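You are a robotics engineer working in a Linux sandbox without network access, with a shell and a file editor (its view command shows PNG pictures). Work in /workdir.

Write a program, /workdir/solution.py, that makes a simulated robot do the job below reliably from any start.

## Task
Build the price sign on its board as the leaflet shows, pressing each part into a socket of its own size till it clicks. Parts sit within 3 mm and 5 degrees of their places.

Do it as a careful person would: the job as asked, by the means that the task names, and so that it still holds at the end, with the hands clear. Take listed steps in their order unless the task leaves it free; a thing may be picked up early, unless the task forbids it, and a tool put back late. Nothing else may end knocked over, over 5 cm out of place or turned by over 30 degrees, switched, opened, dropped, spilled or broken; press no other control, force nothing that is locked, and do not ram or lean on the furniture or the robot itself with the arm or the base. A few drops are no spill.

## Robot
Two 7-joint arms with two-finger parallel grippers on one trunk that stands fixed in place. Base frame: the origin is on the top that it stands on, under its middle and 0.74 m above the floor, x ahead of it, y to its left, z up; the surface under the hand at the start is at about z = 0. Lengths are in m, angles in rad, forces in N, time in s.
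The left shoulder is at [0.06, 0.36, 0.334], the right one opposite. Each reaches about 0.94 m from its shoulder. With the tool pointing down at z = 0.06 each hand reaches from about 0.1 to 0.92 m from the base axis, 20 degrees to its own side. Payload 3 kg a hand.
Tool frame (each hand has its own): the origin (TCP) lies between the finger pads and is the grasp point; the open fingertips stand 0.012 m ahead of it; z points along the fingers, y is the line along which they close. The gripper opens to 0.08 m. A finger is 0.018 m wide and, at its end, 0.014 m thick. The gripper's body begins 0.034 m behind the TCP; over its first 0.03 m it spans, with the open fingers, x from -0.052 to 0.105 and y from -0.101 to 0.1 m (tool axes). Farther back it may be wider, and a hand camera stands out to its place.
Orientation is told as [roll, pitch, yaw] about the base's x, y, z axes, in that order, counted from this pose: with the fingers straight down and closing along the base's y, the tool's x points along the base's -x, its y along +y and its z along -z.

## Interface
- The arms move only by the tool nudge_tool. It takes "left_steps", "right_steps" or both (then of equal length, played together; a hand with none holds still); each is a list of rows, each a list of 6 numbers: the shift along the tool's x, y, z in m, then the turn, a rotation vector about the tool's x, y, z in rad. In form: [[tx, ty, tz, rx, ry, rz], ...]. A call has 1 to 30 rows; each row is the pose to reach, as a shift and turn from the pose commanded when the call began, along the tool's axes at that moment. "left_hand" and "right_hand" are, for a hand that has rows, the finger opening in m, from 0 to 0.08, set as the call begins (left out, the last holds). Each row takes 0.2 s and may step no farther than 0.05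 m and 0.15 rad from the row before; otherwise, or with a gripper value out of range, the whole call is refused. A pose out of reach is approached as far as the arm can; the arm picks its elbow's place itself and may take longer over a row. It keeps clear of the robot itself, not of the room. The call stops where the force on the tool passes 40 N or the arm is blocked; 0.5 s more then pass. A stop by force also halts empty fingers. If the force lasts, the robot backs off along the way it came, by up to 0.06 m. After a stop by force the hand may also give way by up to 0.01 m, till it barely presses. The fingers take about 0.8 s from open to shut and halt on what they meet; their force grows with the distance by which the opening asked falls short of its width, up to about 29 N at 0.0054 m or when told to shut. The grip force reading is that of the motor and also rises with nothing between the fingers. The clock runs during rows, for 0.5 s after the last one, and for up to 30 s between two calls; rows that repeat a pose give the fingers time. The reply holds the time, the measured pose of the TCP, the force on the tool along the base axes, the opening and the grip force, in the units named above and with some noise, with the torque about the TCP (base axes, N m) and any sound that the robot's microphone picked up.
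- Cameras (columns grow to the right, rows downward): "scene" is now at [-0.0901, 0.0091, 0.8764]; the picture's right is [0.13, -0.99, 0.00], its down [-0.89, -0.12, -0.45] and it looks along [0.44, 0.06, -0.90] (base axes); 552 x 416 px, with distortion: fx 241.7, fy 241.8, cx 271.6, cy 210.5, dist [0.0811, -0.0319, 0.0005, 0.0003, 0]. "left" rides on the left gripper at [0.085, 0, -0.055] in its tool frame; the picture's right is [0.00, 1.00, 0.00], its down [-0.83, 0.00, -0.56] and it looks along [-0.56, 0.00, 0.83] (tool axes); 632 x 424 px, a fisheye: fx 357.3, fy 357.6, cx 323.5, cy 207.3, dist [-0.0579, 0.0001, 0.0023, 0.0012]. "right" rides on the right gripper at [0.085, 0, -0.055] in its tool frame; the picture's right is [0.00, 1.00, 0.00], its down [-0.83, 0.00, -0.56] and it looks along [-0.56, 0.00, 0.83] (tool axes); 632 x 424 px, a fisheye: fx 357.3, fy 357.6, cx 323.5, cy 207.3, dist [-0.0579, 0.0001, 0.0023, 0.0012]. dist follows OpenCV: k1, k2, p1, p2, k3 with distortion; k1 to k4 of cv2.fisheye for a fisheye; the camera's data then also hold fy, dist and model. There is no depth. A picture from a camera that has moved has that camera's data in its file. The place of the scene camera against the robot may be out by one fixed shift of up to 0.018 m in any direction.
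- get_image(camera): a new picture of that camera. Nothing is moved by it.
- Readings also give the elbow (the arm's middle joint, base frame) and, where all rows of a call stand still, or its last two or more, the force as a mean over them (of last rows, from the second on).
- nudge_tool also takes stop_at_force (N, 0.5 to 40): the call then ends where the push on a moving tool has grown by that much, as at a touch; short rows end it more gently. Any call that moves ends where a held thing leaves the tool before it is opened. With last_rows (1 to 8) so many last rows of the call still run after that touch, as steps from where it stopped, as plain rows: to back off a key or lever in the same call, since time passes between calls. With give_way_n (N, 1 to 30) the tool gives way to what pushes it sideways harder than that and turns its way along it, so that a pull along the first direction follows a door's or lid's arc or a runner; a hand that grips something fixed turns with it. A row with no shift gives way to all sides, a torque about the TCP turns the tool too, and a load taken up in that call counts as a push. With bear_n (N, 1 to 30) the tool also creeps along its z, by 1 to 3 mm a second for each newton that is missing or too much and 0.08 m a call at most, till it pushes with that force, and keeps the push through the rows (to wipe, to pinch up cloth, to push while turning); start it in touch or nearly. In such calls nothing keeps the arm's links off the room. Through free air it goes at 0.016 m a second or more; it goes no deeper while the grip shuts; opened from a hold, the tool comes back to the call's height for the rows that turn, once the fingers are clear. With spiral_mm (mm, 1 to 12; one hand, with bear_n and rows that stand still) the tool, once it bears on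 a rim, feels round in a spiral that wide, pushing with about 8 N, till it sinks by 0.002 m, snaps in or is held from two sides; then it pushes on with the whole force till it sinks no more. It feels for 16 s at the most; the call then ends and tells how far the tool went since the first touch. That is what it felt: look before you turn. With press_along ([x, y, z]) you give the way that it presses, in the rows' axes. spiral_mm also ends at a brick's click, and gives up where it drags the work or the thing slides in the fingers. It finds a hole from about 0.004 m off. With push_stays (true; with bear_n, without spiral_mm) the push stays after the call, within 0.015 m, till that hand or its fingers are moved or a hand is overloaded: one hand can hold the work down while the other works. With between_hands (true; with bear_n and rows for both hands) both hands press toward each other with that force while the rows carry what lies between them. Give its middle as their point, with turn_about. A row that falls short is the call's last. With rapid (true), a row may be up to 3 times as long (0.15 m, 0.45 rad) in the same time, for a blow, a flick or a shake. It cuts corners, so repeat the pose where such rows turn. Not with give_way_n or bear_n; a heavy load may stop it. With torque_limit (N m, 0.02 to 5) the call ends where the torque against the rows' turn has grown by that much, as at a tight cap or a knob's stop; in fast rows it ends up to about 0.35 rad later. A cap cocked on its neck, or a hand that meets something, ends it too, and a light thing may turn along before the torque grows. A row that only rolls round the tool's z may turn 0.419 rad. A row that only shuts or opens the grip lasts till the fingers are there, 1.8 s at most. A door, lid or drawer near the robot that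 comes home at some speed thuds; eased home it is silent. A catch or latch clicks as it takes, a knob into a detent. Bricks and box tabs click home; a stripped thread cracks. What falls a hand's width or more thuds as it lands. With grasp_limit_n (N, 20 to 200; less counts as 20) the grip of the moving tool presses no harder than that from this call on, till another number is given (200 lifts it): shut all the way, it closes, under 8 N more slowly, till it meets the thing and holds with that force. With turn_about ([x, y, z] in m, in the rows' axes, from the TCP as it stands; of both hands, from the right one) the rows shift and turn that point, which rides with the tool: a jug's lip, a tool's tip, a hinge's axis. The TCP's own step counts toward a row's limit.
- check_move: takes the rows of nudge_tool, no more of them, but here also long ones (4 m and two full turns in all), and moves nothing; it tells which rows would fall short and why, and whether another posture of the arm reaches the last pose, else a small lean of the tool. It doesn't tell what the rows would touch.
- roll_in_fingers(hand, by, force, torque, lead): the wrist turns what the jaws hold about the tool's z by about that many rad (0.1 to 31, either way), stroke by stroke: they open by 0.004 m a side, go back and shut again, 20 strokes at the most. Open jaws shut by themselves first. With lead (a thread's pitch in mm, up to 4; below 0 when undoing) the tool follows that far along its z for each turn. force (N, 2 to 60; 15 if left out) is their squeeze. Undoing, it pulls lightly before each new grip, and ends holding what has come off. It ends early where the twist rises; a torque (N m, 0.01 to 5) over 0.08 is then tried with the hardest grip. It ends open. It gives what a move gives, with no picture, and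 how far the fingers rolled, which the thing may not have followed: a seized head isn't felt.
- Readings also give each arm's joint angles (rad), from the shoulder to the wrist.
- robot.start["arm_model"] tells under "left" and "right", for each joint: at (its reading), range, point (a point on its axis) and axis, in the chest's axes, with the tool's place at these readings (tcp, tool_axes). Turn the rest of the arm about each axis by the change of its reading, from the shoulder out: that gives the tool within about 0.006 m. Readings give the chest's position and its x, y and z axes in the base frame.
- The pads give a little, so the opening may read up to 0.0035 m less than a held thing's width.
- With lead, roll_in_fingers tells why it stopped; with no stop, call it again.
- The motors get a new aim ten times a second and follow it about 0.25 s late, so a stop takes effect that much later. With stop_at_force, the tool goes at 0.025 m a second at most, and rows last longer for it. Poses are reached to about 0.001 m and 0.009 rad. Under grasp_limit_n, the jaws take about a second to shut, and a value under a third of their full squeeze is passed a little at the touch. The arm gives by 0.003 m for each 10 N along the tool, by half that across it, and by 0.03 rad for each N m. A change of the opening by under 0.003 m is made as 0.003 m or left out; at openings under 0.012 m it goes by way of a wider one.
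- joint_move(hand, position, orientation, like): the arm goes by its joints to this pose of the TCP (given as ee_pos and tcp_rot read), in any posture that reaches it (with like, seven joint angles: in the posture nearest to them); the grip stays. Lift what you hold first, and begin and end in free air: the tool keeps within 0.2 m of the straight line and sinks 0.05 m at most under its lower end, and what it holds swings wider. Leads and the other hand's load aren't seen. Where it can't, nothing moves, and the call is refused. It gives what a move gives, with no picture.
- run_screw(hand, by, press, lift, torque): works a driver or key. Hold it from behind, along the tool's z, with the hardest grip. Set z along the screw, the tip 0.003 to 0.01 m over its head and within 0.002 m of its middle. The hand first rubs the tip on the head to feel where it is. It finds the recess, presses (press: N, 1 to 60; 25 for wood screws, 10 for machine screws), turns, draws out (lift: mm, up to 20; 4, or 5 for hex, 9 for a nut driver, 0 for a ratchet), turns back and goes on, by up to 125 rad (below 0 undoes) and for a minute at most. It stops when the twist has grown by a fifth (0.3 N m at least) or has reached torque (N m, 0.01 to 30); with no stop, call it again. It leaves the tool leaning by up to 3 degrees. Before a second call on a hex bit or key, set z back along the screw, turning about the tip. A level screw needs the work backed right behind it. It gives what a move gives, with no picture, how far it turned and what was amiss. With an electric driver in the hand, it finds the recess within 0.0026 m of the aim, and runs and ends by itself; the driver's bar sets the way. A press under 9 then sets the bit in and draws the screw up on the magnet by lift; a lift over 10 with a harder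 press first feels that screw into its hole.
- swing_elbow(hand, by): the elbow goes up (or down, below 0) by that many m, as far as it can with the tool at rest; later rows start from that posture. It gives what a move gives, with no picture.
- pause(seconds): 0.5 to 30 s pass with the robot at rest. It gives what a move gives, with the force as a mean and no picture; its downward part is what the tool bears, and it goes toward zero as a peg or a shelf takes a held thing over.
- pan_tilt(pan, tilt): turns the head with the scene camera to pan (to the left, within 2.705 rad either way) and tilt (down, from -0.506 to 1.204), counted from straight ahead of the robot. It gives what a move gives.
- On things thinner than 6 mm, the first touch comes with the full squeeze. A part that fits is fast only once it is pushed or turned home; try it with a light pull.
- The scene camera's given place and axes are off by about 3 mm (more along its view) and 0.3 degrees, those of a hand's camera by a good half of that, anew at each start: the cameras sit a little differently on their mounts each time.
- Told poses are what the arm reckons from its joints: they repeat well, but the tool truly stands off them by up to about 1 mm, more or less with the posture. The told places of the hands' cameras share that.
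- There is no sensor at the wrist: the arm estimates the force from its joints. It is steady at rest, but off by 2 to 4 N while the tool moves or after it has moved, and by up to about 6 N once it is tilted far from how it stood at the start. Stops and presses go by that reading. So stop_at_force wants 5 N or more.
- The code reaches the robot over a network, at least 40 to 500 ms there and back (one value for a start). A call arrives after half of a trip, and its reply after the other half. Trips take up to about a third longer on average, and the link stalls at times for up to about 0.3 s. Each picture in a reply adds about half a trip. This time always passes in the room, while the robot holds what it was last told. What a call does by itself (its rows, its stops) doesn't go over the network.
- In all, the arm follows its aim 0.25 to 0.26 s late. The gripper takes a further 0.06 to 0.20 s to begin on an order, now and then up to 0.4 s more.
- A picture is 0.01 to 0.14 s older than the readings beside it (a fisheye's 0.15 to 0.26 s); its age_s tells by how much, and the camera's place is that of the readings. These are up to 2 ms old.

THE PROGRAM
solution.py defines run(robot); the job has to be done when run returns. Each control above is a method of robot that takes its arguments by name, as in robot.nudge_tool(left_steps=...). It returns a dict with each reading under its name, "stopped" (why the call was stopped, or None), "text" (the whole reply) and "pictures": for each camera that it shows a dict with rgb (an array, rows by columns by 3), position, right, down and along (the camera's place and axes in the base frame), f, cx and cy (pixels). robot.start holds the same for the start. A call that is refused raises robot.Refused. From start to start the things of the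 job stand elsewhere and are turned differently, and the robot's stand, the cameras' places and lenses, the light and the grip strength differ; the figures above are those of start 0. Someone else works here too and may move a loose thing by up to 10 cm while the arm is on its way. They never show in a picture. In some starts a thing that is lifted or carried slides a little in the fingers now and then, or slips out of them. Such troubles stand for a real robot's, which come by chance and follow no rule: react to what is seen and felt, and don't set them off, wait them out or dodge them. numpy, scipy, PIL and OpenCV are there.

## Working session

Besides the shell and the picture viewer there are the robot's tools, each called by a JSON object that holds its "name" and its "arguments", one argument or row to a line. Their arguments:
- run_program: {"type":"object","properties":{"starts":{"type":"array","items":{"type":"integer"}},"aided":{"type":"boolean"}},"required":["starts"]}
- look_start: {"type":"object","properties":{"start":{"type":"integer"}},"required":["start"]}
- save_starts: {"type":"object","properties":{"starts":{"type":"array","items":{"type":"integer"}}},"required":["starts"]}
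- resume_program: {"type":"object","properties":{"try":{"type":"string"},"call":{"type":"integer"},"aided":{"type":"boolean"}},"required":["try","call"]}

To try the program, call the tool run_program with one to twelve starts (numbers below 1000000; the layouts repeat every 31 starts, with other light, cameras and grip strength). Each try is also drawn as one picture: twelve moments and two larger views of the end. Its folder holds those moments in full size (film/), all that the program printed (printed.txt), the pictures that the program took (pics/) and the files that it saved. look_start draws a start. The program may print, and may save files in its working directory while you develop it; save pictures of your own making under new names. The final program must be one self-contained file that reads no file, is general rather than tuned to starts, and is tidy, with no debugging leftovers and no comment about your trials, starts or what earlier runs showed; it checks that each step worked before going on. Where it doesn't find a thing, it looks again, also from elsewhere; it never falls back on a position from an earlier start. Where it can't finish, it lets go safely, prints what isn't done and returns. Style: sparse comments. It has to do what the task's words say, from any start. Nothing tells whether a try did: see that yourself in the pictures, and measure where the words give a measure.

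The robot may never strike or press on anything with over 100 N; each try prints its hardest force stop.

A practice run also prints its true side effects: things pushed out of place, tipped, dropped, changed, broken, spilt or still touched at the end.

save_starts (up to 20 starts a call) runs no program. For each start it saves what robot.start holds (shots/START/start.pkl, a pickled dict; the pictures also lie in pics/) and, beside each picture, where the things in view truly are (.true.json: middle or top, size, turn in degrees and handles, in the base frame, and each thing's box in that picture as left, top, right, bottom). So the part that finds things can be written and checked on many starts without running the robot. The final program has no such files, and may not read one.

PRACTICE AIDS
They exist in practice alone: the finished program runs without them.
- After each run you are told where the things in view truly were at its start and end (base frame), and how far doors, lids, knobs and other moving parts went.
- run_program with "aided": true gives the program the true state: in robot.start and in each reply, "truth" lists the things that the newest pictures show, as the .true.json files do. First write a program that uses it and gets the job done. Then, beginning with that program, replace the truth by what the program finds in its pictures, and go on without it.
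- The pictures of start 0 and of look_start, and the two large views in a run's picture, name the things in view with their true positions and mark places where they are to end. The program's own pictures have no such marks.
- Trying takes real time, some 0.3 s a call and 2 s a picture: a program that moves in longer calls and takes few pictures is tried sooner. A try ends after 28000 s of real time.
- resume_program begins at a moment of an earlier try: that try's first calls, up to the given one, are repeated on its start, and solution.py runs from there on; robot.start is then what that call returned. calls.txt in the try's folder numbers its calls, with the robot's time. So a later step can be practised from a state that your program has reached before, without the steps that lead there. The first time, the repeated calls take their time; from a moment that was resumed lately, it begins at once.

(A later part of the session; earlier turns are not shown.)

```bash
cd /workdir; cat src/e_arm.py src/f_plan.py src/f_plan2.py
```

```text
# ---------------------------------------------------------------- kinematics

DH = ((0, 0.333, 0), (0, 0, -1), (0, 0.316, 1), (0.0825, 0, 1), (-0.0825, 0.384, -1), (0, 0, 1), (0.088, 0, 1))
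TOOL = 0.207
# Balls that cover the right arm (the left is its mirror image), as (frame, x, y, z, radius); frame 0 is the base, 8 the tool.
BALLS = np.array([
    (0, 0, 0, 0.03, 0.08), (0, 0, 0, 0.1, 0.072), (0, -0.08, 0, 0.03, 0.1),
    (1, 0, 0, -0.17, 0.064), (1, 0, -0.015, -0.11, 0.064), (1, 0, -0.05, -0.05, 0.06), (1, 0, -0.075, 0, 0.062),
    (2, 0, 0, 0, 0.064), (2, 0, 0, 0.075, 0.062), (2, 0, -0.06, 0.045, 0.06), (2, 0, -0.12, 0.01, 0.063),
    (2, 0, -0.18, 0, 0.062), (3, 0, 0, -0.08, 0.06), (3, 0.04, 0.03, -0.04, 0.056), (3, 0.0825, 0.06, 0, 0.058),
    (4, 0, 0, 0, 0.058), (4, 0, 0, 0.06, 0.058), (4, -0.04, 0.04, 0.03, 0.056), (4, -0.0825, 0.09, 0, 0.062),
    (5, 0, 0, -0.23, 0.062), (5, 0, 0.04, -0.18, 0.054), (5, 0, 0.075, -0.125, 0.04), (5, 0, 0.085, -0.07, 0.04),
    (5, 0, 0.075, 0, 0.06), (6, 0, 0, 0, 0.056), (6, 0.088, 0.035, 0, 0.054), (6, 0.088, -0.015, 0, 0.054),
    (7, 0, 0, 0.075, 0.052), (7, 0, 0.055, 0.082, 0.04),
    *[(8, 0, y, -0.066, 0.042) for y in (-0.072, -0.036, 0, 0.036, 0.072)],
    (8, -0.036, 0, -0.05, 0.026), (8, 0.055, 0, -0.075, 0.02), (8, 0.087, 0, -0.056, 0.027),
    (8, 0, -0.045, -0.02, 0.026), (8, 0, 0.045, -0.02, 0.026), (8, 0, -0.04, 0, 0.02), (8, 0, 0.04, 0, 0.02),
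    (8, 0, 0, 0, 0.022)])
FRAME, RADIUS = BALLS[:, 0].astype(int), BALLS[:, 4]
IN_HAND = FRAME == 8
OWN_PAIRS = np.array([(i, j) for i, j in itertools.combinations(range(len(BALLS)), 2)
                      if FRAME[i] <= 2 and FRAME[j] >= 5 and BALLS[j, 3] > -0.15 and BALLS[i, 2] > -0.15
                      or FRAME[i] in (3, 4, 5) and FRAME[j] == 8 and BALLS[i, 2:4].tolist() != [0.075, 0]]).T


def joint_turn(i, q):
    c, s, k = np.cos(q), np.sin(q), DH[i][2]
    R = np.zeros(np.shape(q) + (3, 3))
    R[..., 0, 0], R[..., 0, 1] = c, -s
    if k == 0:
        R[..., 1, 0], R[..., 1, 1], R[..., 2, 2] = s, c, 1
    else:
        R[..., 2, 0], R[..., 2, 1], R[..., 1, 2] = k * s, k * c, -k
    return R


class Chain:
    """One arm's geometry."""

    def __init__(self, side):
        self.side, self.sign = side, 1 if side == 'left' else -1
        self.base = np.array([0.06, 0.36 * self.sign, 0.001])
        self.low = np.array([-2.862, -1.727, -2.862, -3.036, -2.862, 0.018, -2.862 + self.sign * np.pi / 4])
        self.high = np.array([2.862, 1.727, 2.862, -0.105, 2.862, 3.717, 2.862 + self.sign * np.pi / 4])
        mirror = np.where(np.isin(FRAME, (2, 4, 6))[:, None], [1, 1, -self.sign], [1, -self.sign, 1])
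        self.centres = BALLS[:, 1:4] * mirror

    def convert(self, q):
        """From told joint angles to the model's, and back."""
        s = -self.sign
        return np.asarray(q) * [s, 1, s, -1, s, -1, s] + [0, 0, 0, 0, 0, np.pi, 0]

    def frames(self, Q):
        Q = np.atleast_2d(Q)
        P, R = [np.tile(self.base, (len(Q), 1))], [np.tile(np.eye(3), (len(Q), 1, 1))]
        for i, (a, d, _) in enumerate(DH):
            R.append(R[-1] @ joint_turn(i, Q[:, i]))
            P.append(P[-1] + a * R[-2][:, :, 0] + d * R[-1][:, :, 2])
        return np.stack(P + [P[-1] + TOOL * R[-1][:, :, 2]], 1), np.stack(R + [R[-1] * [-1, -1, 1]], 1)

    def tool(self, q):
        P, R = self.frames(q)
        return pose(P[0, 8], R[0, 8])

    def balls(self, Q):
        P, R = self.frames(Q)
        return P[:, FRAME] + np.einsum('nbij,bj->nbi', R[:, FRAME], self.centres)

    def margin(self, Q):
        return np.minimum(Q - self.low, self.high - Q).min(-1)

    def solve(self, T, count=90):
        """The postures that reach a tool pose, sampled along the last joint."""
        q7 = np.linspace(self.low[6], self.high[6], count)
        R6 = (T[:3, :3] * [-1, -1, 1]) @ joint_turn(6, q7).transpose(0, 2, 1)
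        v = self.base + [0, 0, 0.333] - (T[:3, 3] - TOOL * T[:3, 2] - 0.088 * R6[:, :, 0])
        a, b, bend = np.hypot(0.316, 0.0825), np.hypot(0.384, 0.0825), np.arctan2(0.0825, [0.316, 0.384]).sum()
        v6, out = np.einsum('nji,nj->ni', R6, v), []
        with np.errstate(invalid='ignore', divide='ignore'):
            q4 = np.arccos((a * a + b * b - (v * v).sum(1)) / (2 * a * b)) - np.pi - bend
            wx = 0.0825 - 0.0825 * np.cos(q4) - 0.316 * np.sin(q4)
            wz = -0.384 + 0.0825 * np.sin(q4) - 0.316 * np.cos(q4)
            s5 = np.arcsin(v6[:, 2] / wx)
            for q5 in (s5, np.where(s5 > 0, np.pi, -np.pi) - s5):
                q6 = (np.arctan2(wz, wx * np.cos(q5)) - np.arctan2(v6[:, 1], v6[:, 0]) + 1) % (2 * np.pi) - 1
                R = R6 @ (joint_turn(3, q4) @ joint_turn(4, q5) @ joint_turn(5, q6)).transpose(0, 2, 1)
                out += [np.c_[np.arctan2(s * R[:, 1, 2], s * R[:, 0, 2]), s * np.arccos(np.clip(R[:, 2, 2], -1, 1)),
                              np.arctan2(s * R[:, 2, 1], -s * R[:, 2, 0]), q4, q5, q6, q7] for s in (1, -1)]
        Q = np.vstack(out)
        return Q[self.margin(Q) > 0]

    def follow(self, Q, T):
        """The postures near these that reach a pose close by; not a number where there is none."""
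        for _ in range(5):
            P, R = self.frames(Q)
            axes = R[:, 1:8, :, 2]
            J = np.concatenate([np.cross(axes, P[:, 8:] - P[:, 1:8]), axes], 2)
            miss = np.c_[T[:3, 3] - P[:, 8], np.cross(R[:, 8], T[:3, :3], axis=-2).sum(2) / 2]
            Q = Q + (J @ np.linalg.solve(J.transpose(0, 2, 1) @ J + 1e-4 * np.eye(6), miss[..., None]))[..., 0]
        return np.where(abs(miss).max(1, keepdims=True) < MM, Q, np.nan)


def own_gap(B):
    i, j = OWN_PAIRS
    return (np.linalg.norm(B[:, i] - B[:, j], axis=2) - RADIUS[i] - RADIUS[j]).min(1)


def gaps_between(P, radius, balls):
    """For each set of balls in P, the least gap to these others, given as rows of x, y, z, radius."""
    d = (cdist(P.reshape(-1, 3), balls[:, :3]) - balls[:, 3]).min(1)
    return (d.reshape(P.shape[:2]) - radius).min(1)


# ---------------------------------------------------------------- keeping clear

def skin(opening, load=None):
    """Small balls on the hand's surface, as rows of x, y, z, radius in the tool frame. Each radius holds a margin."""
    rows = [(s * x, y, z, 16) for x, z in ((13, -46), (20, -62), (20, -88)) for s in (-1, 1) for y in np.linspace(-90, 90, 8)]
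    rows += [(-45, y, z, 11) for y in (-7, 7) for z in (-41, -59)] + [(50, 0, -76, 14)]
    rows += [(x, y, z, 11) for y in (-9, 9) for x, z in ((90, -47), (97, -60), (82, -65), (79, -55))]
    tip = [(x, y, 10.5, 3) for x in (-7.5, 0, 7.5) for y in (1.5, 7, 12.5)] + [(x, y, z, 3.5) for x in (-7.5, 7.5) for y, z in (
        (1.5, 3), (13, 3), (14, -5), (19, -13), (24.5, -22))]
    rows += [(x, s * (opening / MM / 2 + y), z, r) for s in (-1, 1) for x, y, z, r in tip]
    rows = np.array(rows) * MM
    return rows if load is None else np.vstack([rows, np.c_[load, np.full(len(load), 2 * MM)]])


class Clutter:
    """The table and the convex things on it."""

    def __init__(self, solids, floor=0.0):
        self.groups, self.floor = [], floor
        for group in ([s for s in solids if s.V[:, 2].max() < 0.07], [s for s in solids if s.V[:, 2].max() >= 0.07]):
            if group:
                n = max(len(s.d) for s in group)
                planes = np.float32([np.resize(np.c_[s.N, s.d], (n, 4)) for s in group]).transpose(2, 1, 0)
                self.groups.append((planes.reshape(4, -1), n, max(s.V[:, 2].max() for s in group)))

    def gap(self, P, radius):
        """The least gap for each set of balls."""
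        gap = P[..., 2] - radius - self.floor
        for planes, n, top in self.groups:
            near = P[..., 2] - radius < top + 0.03
            d = (np.float32(P[near]) @ planes[:3] + planes[3]).reshape(-1, n, planes.shape[1] // n).max(1).min(1)
            gap[near] = np.minimum(gap[near], d - np.broadcast_to(radius, near.shape)[near])
        return gap.min(-1)

    def hand_gap(self, poses, balls):
        poses = np.asarray(poses)
        return self.gap(balls[:, :3] @ poses[:, :3, :3].transpose(0, 2, 1) + poses[:, None, :3, 3], balls[:, 3])


def line(A, B, step=6 * MM):
    move = untwist(inv(A) @ B)
    n = int(max(np.linalg.norm(move[:3]) / step, np.linalg.norm(move[3:]) / 0.1)) + 1
    return [A @ twist(move * i / n) for i in range(n + 1)]


Body = namedtuple('Body', 'links hand')


def body(chain, q, hand):
    return Body(np.c_[chain.balls(q)[0], RADIUS][~IN_HAND], np.c_[apply(chain.tool(q), hand[:, :3]), hand[:, 3]])


def link_slack(chain, Q, clutter, other):
    """Clearance beyond the wanted margins: of the links from things, and of the arm from itself and the other."""
    B, links = chain.balls(Q), (FRAME > 1) & ~IN_HAND
    slack = np.minimum(own_gap(B) - 0.018, clutter.gap(B[:, links], RADIUS[links]) - 0.02)
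    if other is not None:
        slack = np.minimum(slack, gaps_between(B[:, FRAME > 1], RADIUS[FRAME > 1], other.links) - 0.02)
        slack = np.minimum(slack, gaps_between(B[:, links], RADIUS[links], other.hand) - 0.02)
    return slack


def slack(chain, Q, clutter, hand, other):
    P, R = chain.frames(Q)
    H = hand[:, :3] @ R[:, 8].transpose(0, 2, 1) + P[:, 8:]
    gap = clutter.gap(H, hand[:, 3])
    near = np.linalg.norm(P[:, 8] - other.hand[:, :3].mean(0), axis=1) < 0.3
    if near.any():
        gap[near] = np.minimum(gap[near], gaps_between(H[near], hand[:, 3], other.hand))
    return np.minimum(link_slack(chain, Q, clutter, other), gap - 0.015)


def effort(A, B):
    d = abs(np.asarray(A) - B)
    return d.max(-1) + 0.25 * np.linalg.norm(d, axis=-1)


def route(chain, a, b, room, tries):
    """Postures leading from a to b on straight lines in joint space, or None. room(Q) is the slack."""
    ends = np.array([a, b])
    at_ends = np.minimum(room(ends), 0.005) - 0.002

    def free(Q):
        need = (at_ends + 0.025 * np.linalg.norm(Q[:, None] - ends, axis=2)).min(1)
        return room(Q) > np.minimum(need, 0)

    def clear(p, q):
        Q = np.linspace(p, q, int(abs(q - p).max() / 0.025) + 3)
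        return free(Q[::6]).all() and free(Q).all()

    if clear(a, b):
        return [b]
    rng = np.random.default_rng(tries)
    V = a + rng.uniform(0, 1, (tries, 1)) * (b - a) + rng.normal(0, 1, (tries, 7)) * rng.uniform(0.1, 0.9, (tries, 1))
    V = V[chain.margin(V) > 0.06]
    V = V[room(V) > 0.005] if len(V) else V
    after_a, before_b = [], []
    for v in V[np.argsort(effort(V, a) + effort(V, b))]:
        first, second = clear(a, v), clear(v, b)
        if first and second:
            return [v, b]
        after_a += [v] * int(first)
        before_b += [v] * int(second)
    pairs = sorted(itertools.product(after_a, before_b), key=lambda p: effort(a, p[0]) + effort(*p) + effort(p[1], b))
    return next(([u, v, b] for u, v in pairs[:tries // 3] if clear(u, v)), None)


def legs(chain, a, b):
    """Split a move so that the tool neither strays nor sinks more than the robot allows."""
    P = chain.frames(np.linspace(a, b, 21))[0][:, 8]
    strays = np.linalg.norm(P - np.linspace(P[0], P[-1], 21), axis=1).max()
    if strays < 0.16 and min(P[0, 2], P[-1, 2]) - P[:, 2].min() < 0.035:
        return [b]
    return legs(chain, a, (a + b) / 2) + legs(chain, (a + b) / 2, b)


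def strain(chain, Q):
    """How awkward these postures are."""
    return 0.1 / np.maximum(chain.margin(Q), 0.01) + 0.12 * (Q[:, 2] ** 2 + Q[:, 4] ** 2) + 3 * np.maximum(Q[:, 3] + 1, 0)


def postures(chain, poses, clutter, other):
    """Postures at the first pose from which the arm can slide through the others, with their costs."""
    Q = chain.solve(poses[0])
    cost, now = np.zeros(len(Q)), Q
    for i, T in enumerate(poses):
        now = chain.follow(now, T) if i else now
        keep = (chain.margin(now) > 0.06) & (now[:, 3] < -0.55) & (abs(now - Q).max(1) < 0.7)
        Q, now, cost = Q[keep], now[keep], cost[keep]
        if not len(Q):
            break
        room = link_slack(chain, now, clutter, other)
        cost = np.maximum(cost, strain(chain, now) + 25 * np.maximum(0.02 - room, 0))
        Q, now, cost = (x[room > -0.008] for x in (Q, now, cost))
    return Q, cost


# ---------------------------------------------------------------- grips
# G is the tool's pose in the part's frame.

Grip = namedtuple('Grip', 'G width gape cost')
Ways = namedtuple('Ways', 'Q cost tags')
HOVER = 0.055


def dip(tilt):
    """How far the lowest corner of a tilted fingertip lies below the grasp point."""
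    return 0.012 * np.cos(tilt) + 0.009 * abs(np.sin(tilt))


def head_grips(kind):
    """Grips from above that leave the foot free for its socket."""
    lowest = 0.009 if kind.waist == kind.width else 0.0105
    sides = [(0, kind.waist, 0.0)] + [(np.pi / 2, kind.length, 0.3)] * int(kind.blunt and kind.length > kind.width)
    return [Grip(aimed([0, 0, lowest + dip(tilt)], -UP, [1, 0, 0]) @ spin('z', yaw + half) @ spin('y', tilt),
                 width, max(width + 0.01, 0.016), cost + 4 * abs(tilt))
            for tilt in (0, 0.35, -0.35) for yaw, width, cost in sides for half in (0, np.pi)]


def foot_grips(kind, attitude):
    """Grips on the ends of the foot that leave the head free for the other hand."""
    if attitude == UPTURNED:
        poses = [(aimed([0, 0, -0.0075], UP, [0, 1, 0]) @ spin('z', half), 0) for half in (0, np.pi)]
    else:
        poses = [(aimed([0, dip(t) + 2 * MM - kind.width / 2, 0.0045 - dip(np.pi / 2 - t)],
                        [0, -np.cos(t), np.sin(t)], [0, 0, -1]), 5 * t) for t in (0, 0.3)]
    return [Grip(G, kind.foot[0], min(kind.length + 0.008, 0.08), cost) for G, cost in poses]


def pinches(kind, attitude):
    """Grips that do to shift a part as it lies."""
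    rest, out = kind.rests[attitude], []
    V = apply(rest, kind.shape.V)
    centre, size = (V.min(0) + V.max(0)) / 2, np.ptp(V, axis=0)
    for axis, tilt, half, off in itertools.product((0, 1), (0, 0.4, -0.4, 0.8, -0.8), (0, np.pi), (0, 0.25, -0.25)):
        if size[axis] < 0.07 and (off == 0 or axis == 1 and kind.length > 0.03):
            T = aimed([0, 0, 0], -UP, np.eye(3)[1 - axis]) @ spin('z', half) @ spin('y', tilt)
            T[:3, 3] = [*(centre[:2] - 0.006 * T[:2, 2] + [off * kind.length, 0]), dip(tilt) + 1.2 * MM]
            out.append(Grip(inv(rest) @ T, size[axis], size[axis] + 0.014, abs(tilt) + 3 * abs(off) + 0.6 * (axis == 0)))
    return sorted(out, key=lambda g: g.cost)


def above(T):
    """The pose back along the tool from which it comes in."""
    return T @ pose([0, 0, -HOVER / max(-T[2, 2], 0.6)])


def gather(options):
    """Join (postures, costs, tag) triples."""
    options = [o for o in options if len(o[0])]
    if not options:
        return None
    return Ways(np.vstack([o[0] for o in options]), np.concatenate([o[1] for o in options]), [o[2] for o in options for _ in o[0]])


def approach(arm, start, end, opening, clutter):
    """Postures at the start from which the hand slides clear of all things to the end, with their costs."""
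    gap = clutter.hand_gap([shifted(T, UP * 1.5 * MM) for T in line(start, end, 0.012)], skin(opening)).min()
    if gap < 0 or np.linalg.norm(end[:3, 3] - arm.chain.base) > 0.95:
        return np.zeros((0, 7)), np.zeros(0)
    Q, cost = postures(arm.chain, line(start, end, 0.03), clutter, arm.other.stump())
    return Q, cost + 2.5 * max(-arm.chain.sign * end[1, 3], 0)
```

```bash
cd /workdir; cat src/g_hand.py
```

```text
# ---------------------------------------------------------------- moving an arm

class Trouble(Exception):
    """A step didn't work. The second argument, if any, is the place to look at next."""


class Dropped(Trouble):
    pass


Held = namedtuple('Held', 'kind T grip')


class Arm:
    def __init__(self, robot, side):
        self.robot, self.side, self.chain = robot, side, Chain(side)
        self.load, self.other, self.mount, self.calibrated = None, None, LENS, False
        self.read(robot.start)

    def read(self, reply):
        s = self.side
        self.T = pose(reply[s + '_ee_pos'], Rotation.from_euler('xyz', reply[s + '_tcp_rot']).as_matrix() @ DOWN)
        self.q = self.chain.convert(reply[s + '_joint angles'])
        self.opening = reply[s + '_gripper_width']

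    def call(self, name, **arguments):
        reply = getattr(self.robot, name)(**arguments)
        for arm in (self, self.other):
            arm.read(reply)
        for arm in (self, self.other):
            if arm.load is not None and arm.opening < min(arm.load.grip.width / 2, arm.load.grip.width - 1.5 * MM):
                kind, arm.load = arm.load.kind, None
                raise Dropped(f'the {kind.name} slipped out', arm.T[:3, 3])
        return reply

    @property
    def held_at(self):
        return self.T @ self.load.T

    def body(self):
        return body(self.chain, self.q, self.skin())

    def stump(self):
        """The pieces of this arm that cannot get out of the way."""
        column = [(0, 0, z, radius) for z, radius in ((0.165, 0.064), (0.225, 0.07), (0.29, 0.085), (0.333, 0.09))]
        return Body(np.vstack([BALLS[FRAME == 0, 1:], column]) + [*self.chain.base, 0], np.array([[0, 0, 9.0, 0]]))

    def skin(self):
        return skin(self.opening, None if self.load is None else apply(self.load.T, self.load.kind.shape.V))

    def slide(self, *poses, speed=0.12, **how):
        """Move the tool on straight lines through these poses; tells whether it got there."""
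        path = [self.T]
        for T in poses:
            path += line(path[-1], T, 0.2 * speed)[1:]
        for i in range(1, len(path), 30):
            if self.rows([untwist(inv(self.T) @ T).tolist() for T in path[i:i + 30]], **how)['stopped']:
                return False
        return apart(self.T, path[-1]) < 2.5 * MM and turned(self.T, path[-1]) < 0.04

    def rows(self, rows, **how):
        return self.call('nudge_tool', **{self.side + '_steps': rows}, **how)

    def still(self, count, **how):
        return self.rows([[0.0] * 6] * count, **how)

    def jaws(self, opening):
        if abs(opening - self.opening) > 1.5 * MM:
            self.still(3, **{self.side + '_hand': float(min(opening, 0.08))})

    def grasp(self, width):
        """Shut the fingers; tells whether they met a thing of this width."""
        self.still(5, **{self.side + '_hand': 0.0})
        for _ in range(2):
            if self.opening > width + 2 * MM:
                self.still(3)
        return max(width - 4 * MM, width / 2) < self.opening < width + 2 * MM

    def release(self, opening):
        self.load = None
        self.jaws(opening)

    def rise(self, by):
        return self.slide(shifted(self.T, UP * by))

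    def swing(self, q):
        T = self.chain.tool(q)
        try:
            reply = self.call('joint_move', hand=self.side, position=T[:3, 3].tolist(), like=self.chain.convert(q).tolist(),
                              orientation=Rotation.from_matrix(T[:3, :3] @ DOWN).as_euler('xyz').tolist())
        except self.robot.Refused:
            return False
        return not reply['stopped']

    def travel(self, Q, cost, clutter):
        """Go to the cheapest of these postures to which there is a way; returns its index, or None."""
        other, hand = self.other.body(), self.skin()
        cost = cost + effort(Q, self.q) + 99 * (link_slack(self.chain, Q, clutter, other) < -0.012)
        for attempt in range(5):
            if cost.min() > 90:
                break
            best = cost.argmin()
            path = route(self.chain, self.q, Q[best], lambda V: slack(self.chain, V, clutter, hand, other), 200 + 100 * attempt)
            if path and all(self.swing(q) for via in path for q in legs(self.chain, self.q, via)):
                return best
            cost = cost + 1.5 * (effort(Q, Q[best]) < 0.6)
        return None

    def view(self):
        other = self.other
        solids = [s.moved(self.T) for s in fingers(self.opening) + PALM]
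        solids += [s.moved(other.T) for s in fingers(other.opening) + PALM + STALK]
        balls = np.vstack([self.body().links[FRAME[~IN_HAND] < 6], other.body().links])
        view = View(self.robot.get_image(camera=self.side)['pictures'][self.side], self.T @ self.mount, solids, balls)
        if not self.calibrated and self.opening > 0.079:
            self.calibrate(view)
        return view

    def calibrate(self, view):
        """Find where the camera sits from the open finger pads in its picture."""
        guesses = [self.T @ pose(np.array([0.83, 0, 0.56]) * k * MM) for k in (-2, 0, 2)]
        best = max((fit(view, OPEN_PADS, T, [2 * MM] * 3 + [1e-3] * 3, reaches=(12, 8, 5, 3, 2, 2)) for T in guesses),
                   key=lambda f: f.score)
        if best.score > 0.75:
            self.mount, self.calibrated = inv(best.T) @ view.T, True
            view.T = self.T @ self.mount
```

```bash
cd /workdir; cat src/h_job.py
```

```text
# ---------------------------------------------------------------- the job

Plan = namedtuple('Plan', 'cost arm part ways spot')


class Job:
    def __init__(self, robot):
        self.robot, self.bench = robot, Bench()
        self.arms = left, right = Arm(robot, 'left'), Arm(robot, 'right')
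        left.other, right.other = right, left
        self.rng, self.whim = np.random.default_rng(0), 0.0

    def noise(self, size=None):
        """Grows with each failure, so that another way is tried."""
        return self.whim * self.rng.random(size)

    # ---- getting about

    def go(self, arm, ways):
        """Bring the arm into one of these postures; returns its tag."""
        air = self.bench.airspace()
        self.withdraw(arm, air)
        cost = ways.cost + self.noise(len(ways.Q))
        goal = body(arm.chain, ways.Q[(cost + effort(ways.Q, arm.q)).argmin()], arm.skin())
        for margin in (0.07, 9):
            if arm.other.load is None and self.room(arm.other, arm.other.q, goal)[0] < margin:
                self.park(arm.other, goal)
            index = arm.travel(ways.Q, cost, air)
            if index is not None:
                return ways.tags[index]
        raise Trouble(f'the {arm.side} arm found no way')

    @staticmethod
    def room(arm, Q, goal):
        return gaps_between(arm.chain.balls(Q)[:, FRAME > 1], RADIUS[FRAME > 1], np.vstack(goal))

    def withdraw(self, arm, air):
        hand, other = arm.skin(), arm.other.body()
        here = np.c_[apply(arm.T, hand[:, :3]), hand[:, 3]]
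        if gaps_between(here[None, :, :3], hand[:, 3], other.hand)[0] < 0.005:
            arm.slide(arm.T @ pose([0, 0, -0.04]))
        elif air.hand_gap([arm.T], hand)[0] < 0 and arm.T[2, 3] < 0.09:
            arm.slide(above(arm.T))

    def park(self, arm, goal):
        air = self.bench.airspace()
        self.withdraw(arm, air)
        Q = np.array([[arm.chain.sign * a, lean, 0, lean - 1.9, 0, 1.9, np.clip(arm.q[6], -1.5, 1.5)]
                      for a in np.arange(-0.2, 2.7, 0.4) for lean in (-0.6, -0.2)])
        room = self.room(arm, Q, goal)
        cost = 15 * np.maximum(0.18 - room, 0) + 100 * np.maximum(0.05 - room, 0) + 0.3 * abs(abs(Q[:, 0]) - 0.9)
        return arm.travel(Q, cost - cost.min() + self.noise(len(Q)), air) is not None

    def look(self, at, height=0.42, arms=None):
        """A view of this point from a free hand, or None."""
        air = self.bench.airspace()
        for arm in arms or sorted((a for a in self.arms if a.load is None), key=lambda a: abs(a.chain.base[1] - at[1])):
            options = []
            for lean, side in [(0, 0)] + list(itertools.product((0.25, 0.5), np.arange(6) * np.pi / 3)):
                eye = at + height * np.array([np.tan(lean) * np.cos(side), np.tan(lean) * np.sin(side), 1])
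                extra = 3 * lean + 3 * self.noise()
                for roll in np.arange(8) * np.pi / 4:
                    T = aimed(eye, at - eye, [np.sin(roll), np.cos(roll), 0]) @ inv(LENS)
                    if air.hand_gap([T], skin(0.08))[0] > 0.02:
                        Q, cost = postures(arm.chain, [T], air, arm.other.stump())
                        options.append((Q, cost + extra + 0.7 * abs(np.sin(roll)), None))
            ways = gather(options)
            if ways is not None:
                try:
                    self.go(arm, ways)
                except Dropped:
                    raise
                except Trouble:
                    continue
                arm.jaws(0.08)
                return arm.view()
        return None

    # ---- finding things

    def survey(self):
        bench, head = self.bench, View(self.robot.start['pictures']['scene'])
        gaze = head.ground([head.size / 2])[0, 1]
        for arm in self.arms:
            arm.rise(max(0.38 - arm.T[2, 3], 0))
        views = []
        for lines in ((0.42, 0.14, -0.14, -0.42), (-0.7, -0.28, 0, 0.28, 0.7)):
            for i, y in enumerate(lines):
                views += [self.look(np.array([x, gaze + y, 0])) for x in (0.15, 0.45)[::(-1) ** i]]
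            views = [v for v in views if v is not None]
            area = [-0.06, gaze - max(lines) - 0.2], [0.76, gaze + max(lines) + 0.2]
            if bench.find_board(views, chart(*area, 3 * MM, RIM)):
                score, leaflet = find_leaflet(views, chart(*area, 2 * MM, 0.0), bench.board)
                if score > 0.45:
                    break
        else:
            raise Trouble('the board and its leaflet were not found')
        bench.leaflet, bench.stands = leaflet, find_stands(views, leaflet)
        for view in views:
            bench.note(view, view.ground([view.size / 2])[0], 0.27)
        for arm, x, y in itertools.product(self.arms, (0.3, 0.4, 0.2), (0.2, 0.35)):
            if not arm.calibrated:
                self.look(np.array([x, arm.chain.sign * y, 0]), arms=[arm])

    def examine(self, at, height=0.28):
        at = np.array([at[0], at[1], 0])
        view = self.look(at, height)
        if view is None:
            return
        if self.bench.on_board(at, 0.12):
            self.check_board(view)
        self.bench.note(view, at, 0.7 * height)

    def check_board(self, view, others=()):
        """The board's pose as this view has it, or None. If it has been moved, the bench learns of it."""
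        bench = self.bench
        f = bench.fit_board(view, bench.board, others)
        if f.score > 0.6 and f.count > 100:
            bench.board = aimed([*f.T[:2, 3], RIM], UP, f.T[:3, 0])
            return f.T
        if f.count > 250:
            bench.find_board([view], chart(bench.board[:2, 3] - 0.3, bench.board[:2, 3] + 0.3, 3 * MM, RIM))
        return None

    def search(self, kind, near):
        """Look over the table till a part of this kind is known."""
        bench = self.bench
        places = [np.array([x, bench.leaflet[1, 3] + y, 0]) for x in (0.1, 0.3, 0.5) for y in (-0.48, -0.24, 0, 0.24, 0.48)]
        for at in sorted(places, key=lambda p: distance(p, near)):
            if bench.stock(kind):
                break
            self.examine(at + [*self.noise(2) * 0.05, 0], 0.34)

    # ---- choosing a way

    def ways_to_take(self, arm, part, grips, clutter):
        options = []
        for grip in sorted(grips, key=lambda g: g.cost):
            if any(len(cost) and cost.min() < grip.cost + 0.2 for _, cost, _ in options):
                break
            T = part.T @ grip.G
            Q, cost = approach(arm, above(T), T, grip.gape, clutter)
            options.append((Q, cost + grip.cost, grip))
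        return gather(options)

    def ways_to_seat(self, arm, kind, G, width, clutter):
        options = []
        for socket, turn in itertools.product(self.bench.free_sockets(kind), kind.turns):
            T = self.bench.board @ socket @ turn @ G
            options.append((*approach(arm, shifted(T, UP * 0.045), T, max(width + 0.006, 0.013), clutter), (socket, turn)))
        return gather(options)

    def seating_grips(self, arm, kind):
        """The grips with which this arm reaches a free socket, each with that cost added."""
        grips, out, clutter = head_grips(kind), [], self.bench.clutter()
        for pair in zip(grips[::2], grips[1::2]):
            if any(g.cost < pair[0].cost for g in out):
                break
            ways = self.ways_to_seat(arm, kind, pair[0].G, pair[0].width, clutter)
            if ways is not None:
                out += [g._replace(cost=g.cost + ways.cost.min()) for g in pair]
        return out

    def direct(self, part, seating, clutter):
        """Plans that bring a part into a socket without putting it down."""
        attitude, plans = part.kind.attitude(part.T), []
        for arm in self.arms:
            grips = seating[arm]
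            if attitude != UPRIGHT:
                then = [g.cost for g in seating[arm.other] if g.width == part.kind.waist]
                grips = [g._replace(cost=g.cost + min(then)) for g in foot_grips(part.kind, attitude) if then]
            ways = self.ways_to_take(arm, part, grips, clutter)
            if ways is not None:
                plans.append(Plan(ways.cost.min() + self.noise(), arm, part, ways, None))
        return plans

    def spots(self, arm, kind, rest, near, clutter):
        """Poses on free table, the nearest first."""
        bench = self.bench
        grid = chart([0.18, bench.leaflet[1, 3] - 0.5], [bench.leaflet[0, 3] - 0.06, bench.leaflet[1, 3] + 0.5], 0.03, 0.0).reshape(-1, 3)
        low = Clutter([s for s in bench.things() if s.V[:, 2].min() < 0.02 and distance(s.V.mean(0), near) > 0.02], floor=-1.0)
        room = low.gap(grid[:, None] + [0, 0, 0.012], np.zeros(1))
        cost = np.linalg.norm(grid - near * [1, 1, 0], axis=1) + 8 * np.maximum(kind.length / 2 + 0.035 - room, 0) + 0.1 * self.noise(len(grid))
        cost += 3 * sum(np.maximum(abs(np.linalg.norm(grid - a.chain.base, axis=1) - 0.5) - 0.18, 0) for a in self.arms)
        chosen = []
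        for i in np.argsort(cost):
            if room[i] > kind.length / 2 + 0.008 and len(chosen) < 8 and all(distance(grid[i], p) > 0.05 for p in chosen):
                chosen.append(grid[i])
        return [pose(p) @ spin('z', yaw) @ rest for p in chosen for yaw in np.arange(8) * np.pi / 4]

    def ways_to_set_down(self, arm, T, grip, clutter):
        return gather([(*approach(arm, above(T @ grip.G), T @ grip.G, grip.gape, clutter), T)])

    def detour(self, part, seating):
        """A plan that shifts a part to where a direct plan exists."""
        kind, clutter = part.kind, self.bench.clutter(part)
        attitude = kind.attitude(part.T)
        grips = head_grips(kind) if attitude == UPRIGHT else [g._replace(cost=g.cost + 0.5) for g in pinches(kind, attitude)]
        grips += foot_grips(kind, attitude) if attitude != UPRIGHT else []
        takes = [(arm, self.ways_to_take(arm, part, grips, clutter)) for arm in self.arms]
        for arm, ways in sorted(((a, w) for a, w in takes if w is not None), key=lambda t: t[1].cost.min() + self.noise()):
            grip = ways.tags[(ways.cost + self.noise(len(ways.cost))).argmin()]
            own = np.array([tag is grip for tag in ways.tags])
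            plans = []
            for spot in self.spots(arm, kind, kind.rests[attitude], middle(part), clutter):
                down = self.ways_to_set_down(arm, spot, grip, clutter)
                then = [] if down is None else self.direct(Part(kind, spot, 1), seating, clutter)
                if then:
                    cost = ways.cost.min() + down.cost.min() + min(p.cost for p in then)
                    plans.append(Plan(cost, arm, part, gather([(ways.Q[own], ways.cost[own], grip)]), spot))
                if len(plans) == 4:
                    break
            if plans:
                return [min(plans, key=lambda p: p.cost)]
        return []

    def choose(self, kind, seating):
        parts = self.bench.stock(kind)
        plans = [p for part in parts for p in self.direct(part, seating, self.bench.clutter(part))]
        if not plans or min(p.cost for p in plans) > 4.5:
            plans += [p._replace(cost=p.cost + 1) for part in parts for p in self.detour(part, seating)]
        if not plans:
            raise Trouble(f'no hand gets at the {kind.name}', middle(parts[self.rng.integers(len(parts))]))
        return min(plans, key=lambda p: p.cost)

    # ---- handling a part

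    def pick(self, arm, part, ways):
        bench, kind, place = self.bench, part.kind, middle(part)
        grip = self.go(arm, ways)
        arm.jaws(grip.gape)
        view = arm.view()
        if bench.on_board(place, 0.08):
            self.check_board(view)
        bench.forget(part)
        seen = [p for p in bench.note(view, place, 0.11) if p.kind is kind and distance(middle(p), place) < 0.015]
        if not seen:
            raise Trouble(f'the {kind.name} is not where it was', place)
        now = seen[0]
        T = kind.like(now.T, part.T)
        goal = T @ grip.G
        if turned(T, part.T) > 0.25 or bench.clutter(now).hand_gap([shifted(goal, UP * 1.5 * MM)], skin(grip.gape))[0] < -1.5 * MM:
            raise Trouble(f'the {kind.name} lies otherwise than it seemed')
        arrived = arm.slide(goal @ pose([0, 0, -0.03])) and arm.slide(goal, stop_at_force=12)
        if arrived and np.linalg.norm(arm.T[:3, 3] - goal[:3, 3]) > 0.8 * MM:
            arm.slide(goal)
        if not (arrived and arm.grasp(grip.width)):
            arm.jaws(grip.gape)
            arm.slide(above(arm.T))
            raise Trouble(f'the fingers missed the {kind.name}', place)
        bench.forget(now)
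        arm.load = Held(kind, inv(grip.G), grip)
        arm.slide(above(goal))

    def set_down(self, arm, spots):
        """Lay the load at the first of these poses that can be reached."""
        kind, T, grip = arm.load
        clutter, held = self.bench.clutter(), grip._replace(G=inv(T))
        for spot in spots:
            sunk = Clutter([]).hand_gap([spot @ held.G], skin(grip.gape))[0]
            spot = shifted(spot, UP * max(-sunk, 0.5 * MM))
            ways = self.ways_to_set_down(arm, spot, held, clutter)
            if ways is not None:
                self.go(arm, ways)
                goal = spot @ held.G
                if arm.slide(goal @ pose([0, 0, -0.025])):
                    arm.slide(goal, stop_at_force=8)
                part = Part(kind, arm.held_at, 0.4)
                arm.release(grip.gape)
                arm.slide(above(arm.T))
                self.bench.add(part)
                self.bench.note(arm.view(), middle(part), 0.11)
                return
        raise Trouble(f'there is no place for the {kind.name}')

    def meetings(self, giver, grips):
        """Ways for the giver to hold out its load; each tag holds the ways for the other hand to come for it."""
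        bench, taker, air = self.bench, giver.other, self.bench.airspace()
        kind, G = giver.load.kind, inv(giver.load.T)
        turn = max(kind.turns[::len(kind.turns) // 2], key=lambda t: apply(t @ G, [0.085, 0, -0.1])[1])
        between = (giver.T[:3, 3] + bench.board[:3, 3]) / 2
        places = list(itertools.product((0.28, 0.36, 0.44), np.arange(-0.3, 0.31, 0.1), (0.125, 0.2), (-0.7, 0, 0.7), (0.55, 0.9, 1.57)))
        prior = np.array([2 * distance(np.array([x, y, 0]), between) + 8 * z + 0.7 * bench.on_board(np.array([x, y, 0]), 0.05)
                          + 0.5 * (roll > 1) + 0.5 * self.rng.random() for x, y, z, _, roll in places])
        options = []
        for i in np.argsort(prior):
            x, y, z, yaw, roll = places[i]
            W = pose([x, y, z]) @ spin('z', yaw + np.pi * (giver.side == 'right')) @ spin('x', roll) @ turn
            if air.hand_gap([W @ G], giver.skin())[0] < 0.018:
                continue
            Q, cost = postures(giver.chain, [W @ G], air, taker.stump())
            if len(Q):
                best = (cost + effort(Q, giver.q)).argmin()
                takes = self.ways_to_receive(taker, kind, W, grips, air, body(giver.chain, Q[best], giver.skin()))
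                if takes is not None:
                    near = effort(Q, Q[best]) < 0.3
                    options.append((Q[near], cost[near] + prior[i] + (takes.cost + 0.5 * effort(takes.Q, taker.q)).min(), None))
            if len(options) == 10:
                break
        return gather(options)

    def ways_to_receive(self, taker, kind, T, grips, air, giver):
        options = []
        for grip in grips:
            end = T @ grip.G
            poses = [end @ pose([0, 0, -kind.height - 0.02]), end @ pose([0, 0, 0.004])]
            if air.hand_gap(poses, skin(grip.gape)).min() > 0.015:
                Q, cost = postures(taker.chain, poses, air, giver)
                options.append((Q, cost + grip.cost, grip))
        return gather(options)

    def hand_over(self, giver, grips):
        taker, kind = giver.other, giver.load.kind
        grips = [g for g in grips if g.width == kind.waist]
        ways = self.meetings(giver, grips)
        if ways is not None:
            self.go(giver, ways)
            ways = self.ways_to_receive(taker, kind, giver.held_at, grips, self.bench.airspace(), giver.body())
        if ways is None:
            raise Trouble('the hands cannot meet')
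        taker.jaws(grips[0].gape)
        grip = self.go(taker, ways)
        start = taker.T
        for _ in range(3):
            offer = locate(taker.view(), kind, giver.held_at, giver.T, [2 * MM, 2 * MM, 2 * MM, 0.03, 0.04, 0.03])
            if turned(offer.T, giver.held_at) > 0.4 or offer.score < 0.4:
                break
            goal = offer.T @ grip.G
            if taker.slide(goal @ pose([0, 0, -kind.height])) and taker.slide(goal, stop_at_force=12) and taker.grasp(grip.width):
                taker.load = Held(kind, inv(grip.G), grip)
                giver.release(min(kind.foot[0] + 0.012, 0.08))
                taker.slide(taker.T @ pose([0, 0, -0.04]))
                self.check_load(taker, taker.view())
                return
            taker.jaws(grip.gape)
            taker.slide(start)
        raise Trouble(f'the {kind.name} could not be handed over')

    def check_load(self, arm, view, backdrop=()):
        kind = arm.load.kind
        f = locate(view, kind, arm.held_at, arm.T, [1.5 * MM, 0.3 * MM, 1.5 * MM, 0.01, 0.04, 0.01], backdrop)
        if f.score > 0.5 and f.count > 30:
            arm.load = arm.load._replace(T=inv(arm.T) @ f.T)

    def sight(self, arm, socket):
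        """The socket's pose and the load's, both from one picture."""
        view = arm.view()
        board = self.check_board(view, arm.load.kind.shape.at(arm.held_at))
        if board is None:
            return None
        self.check_load(arm, view, [PLATE.moved(board)])
        return aimed(apply(board, socket[:3, 3]), UP, (board @ socket)[:3, 0])

    def push(self, arm, force, **how):
        """Bear down; tells whether a click was heard."""
        reply = arm.still(3 if how else 10, bear_n=force, press_along=(-arm.T[2, :3]).tolist(), **how)
        return any(word in str(reply.get('heard')) for word in ('snap', 'click'))

    def insert(self, arm):
        bench, kind = self.bench, arm.load.kind
        for attempt in range(4):
            ways = self.ways_to_seat(arm, kind, inv(arm.load.T), arm.load.grip.width, bench.clutter())
            if ways is None:
                break
            socket, turn = self.go(arm, ways)
            seat = self.sight(arm, socket @ turn)
            if seat is None:
                self.find_board_again(arm)
                continue
            if apart(shifted(seat, UP * 0.045), arm.held_at) > 0.02 or turned(seat, arm.held_at) > 0.3:
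                continue
            arm.slide(shifted(seat, UP * 0.025) @ inv(arm.load.T))
            arm.slide(shifted(seat, UP * 0.01) @ inv(arm.load.T), stop_at_force=12)
            seat = self.sight(arm, socket @ turn)
            if seat is not None and apart(seat, arm.held_at) < 0.016 and arm.slide(shifted(seat, UP * 0.0075) @ inv(arm.load.T)):
                clicked = self.push(arm, 25, spiral_mm=3 + attempt)
                if clicked or (inv(seat) @ arm.held_at)[2, 3] < 2.5 * MM:
                    arm.release(max(arm.load.grip.width + 0.006, 0.013))
                    arm.rise(0.045)
                    return self.confirm(arm, kind, socket, turn, clicked)
            arm.rise(0.04)
        raise Trouble(f'the {kind.name} did not go into its socket')

    def find_board_again(self, arm):
        self.park(arm, arm.other.body())
        view = self.look(self.bench.board[:3, 3] * [1, 1, 0], arms=[arm.other])
        if view is None:
            arm.rise(0.02)
            view = arm.view()
        self.check_board(view)

    def proud(self, view, kind, socket):
        """How far a part stands above its seat: infinite if it isn't there, None if the view doesn't tell."""
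        board = self.bench.fit_board(view, self.bench.board, kind.shape.at(self.bench.board @ socket))
        if kind.colour == 'black' or board.score < 0.6:
            return None
        seat = board.T @ socket
        f = fit(view, kind.shape, seat, [0.3 * MM, 0.3 * MM, 3 * MM, 0.03, 0.03, 0.02], view.solids + [PLATE.moved(board.T)])
        off = untwist(inv(seat) @ f.T)
        return None if f.count < 25 else off[2] if f.score > 0.45 and np.hypot(*off[:2]) < 2 * MM else np.inf

    def confirm(self, arm, kind, socket, turn, clicked):
        """See that the part is home; if it isn't, press on its top."""
        for attempt in range(3):
            proud = self.proud(arm.view(), kind, socket)
            if proud is not None and proud > 3.5 * MM and not clicked:
                raise Trouble(f'the {kind.name} is not in its socket', apply(self.bench.board, socket[:3, 3]))
            if attempt == 2 or clicked and (proud is None or proud < 1.5 * MM or attempt):
                break
            seat, start = self.bench.board @ socket, arm.T
            tool = min((seat @ t @ pose(R=DOWN) for t in (spin('z', k * np.pi / 2) for k in range(4))), key=lambda T: turned(T, start))
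            arm.jaws(0.004)
            arm.slide(shifted(tool, UP * (kind.height + 0.016)) @ pose([0, 0.0065, 0]), stop_at_force=12)
            clicked |= self.push(arm, 30)
            arm.slide(start)
        self.bench.seat(kind, socket)

    # ---- the whole

    def mount(self, kind, near):
        """Bring one part of this kind nearer to its socket, or into it."""
        self.search(kind, near)
        if not self.bench.stock(kind):
            raise Trouble(f'no {kind.name} was found')
        seating = {arm: self.seating_grips(arm, kind) for arm in self.arms}
        _, arm, part, ways, spot = self.choose(kind, seating)
        self.pick(arm, part, ways)
        if spot is not None:
            return self.set_down(arm, [spot])
        if kind.attitude(part.T) != UPRIGHT:
            self.hand_over(arm, seating[arm.other])
            arm = arm.other
        self.insert(arm)

    def free_hands(self):
        for arm in self.arms:
            if arm.load is not None:
                kind, clutter = arm.load.kind, self.bench.clutter()
                rest = max(kind.rests, key=lambda r: -(r @ inv(arm.load.T))[2, 2])
                self.set_down(arm, self.spots(arm, kind, rest, arm.T[:3, 3], clutter))

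    def build(self, kind):
        failures, near = 0, None
        while self.bench.free_sockets(kind) and failures < 8:
            left, self.whim = len(self.bench.free_sockets(kind)), min(0.4 * max(failures - 1, 0), 2.0)
            try:
                self.free_hands()
                if near is not None:
                    self.examine(near)
                where, near = self.bench.board[:3, 3] if near is None else near, None
                self.mount(kind, where)
            except Trouble as trouble:
                print('Trying again:', trouble.args[0])
                near = trouble.args[1] if len(trouble.args) > 1 else None
            failures = 0 if len(self.bench.free_sockets(kind)) < left else failures + 1

    def finish(self):
        try:
            self.free_hands()
        except Trouble as trouble:
            print(trouble.args[0])
        for arm in self.arms:
            self.park(arm, arm.other.body())


def run(robot):
    job = Job(robot)
    try:
        job.survey()
        for kind in KINDS:
            job.build(kind)
    except Trouble as trouble:
        print(trouble.args[0])
    job.finish()
    missing = [f'{len(job.bench.free_sockets(k))} x {k.name}' for k in KINDS if job.bench.free_sockets(k)]
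    print('Not done: ' + ', '.join(missing) if missing else 'The sign is built.')
```

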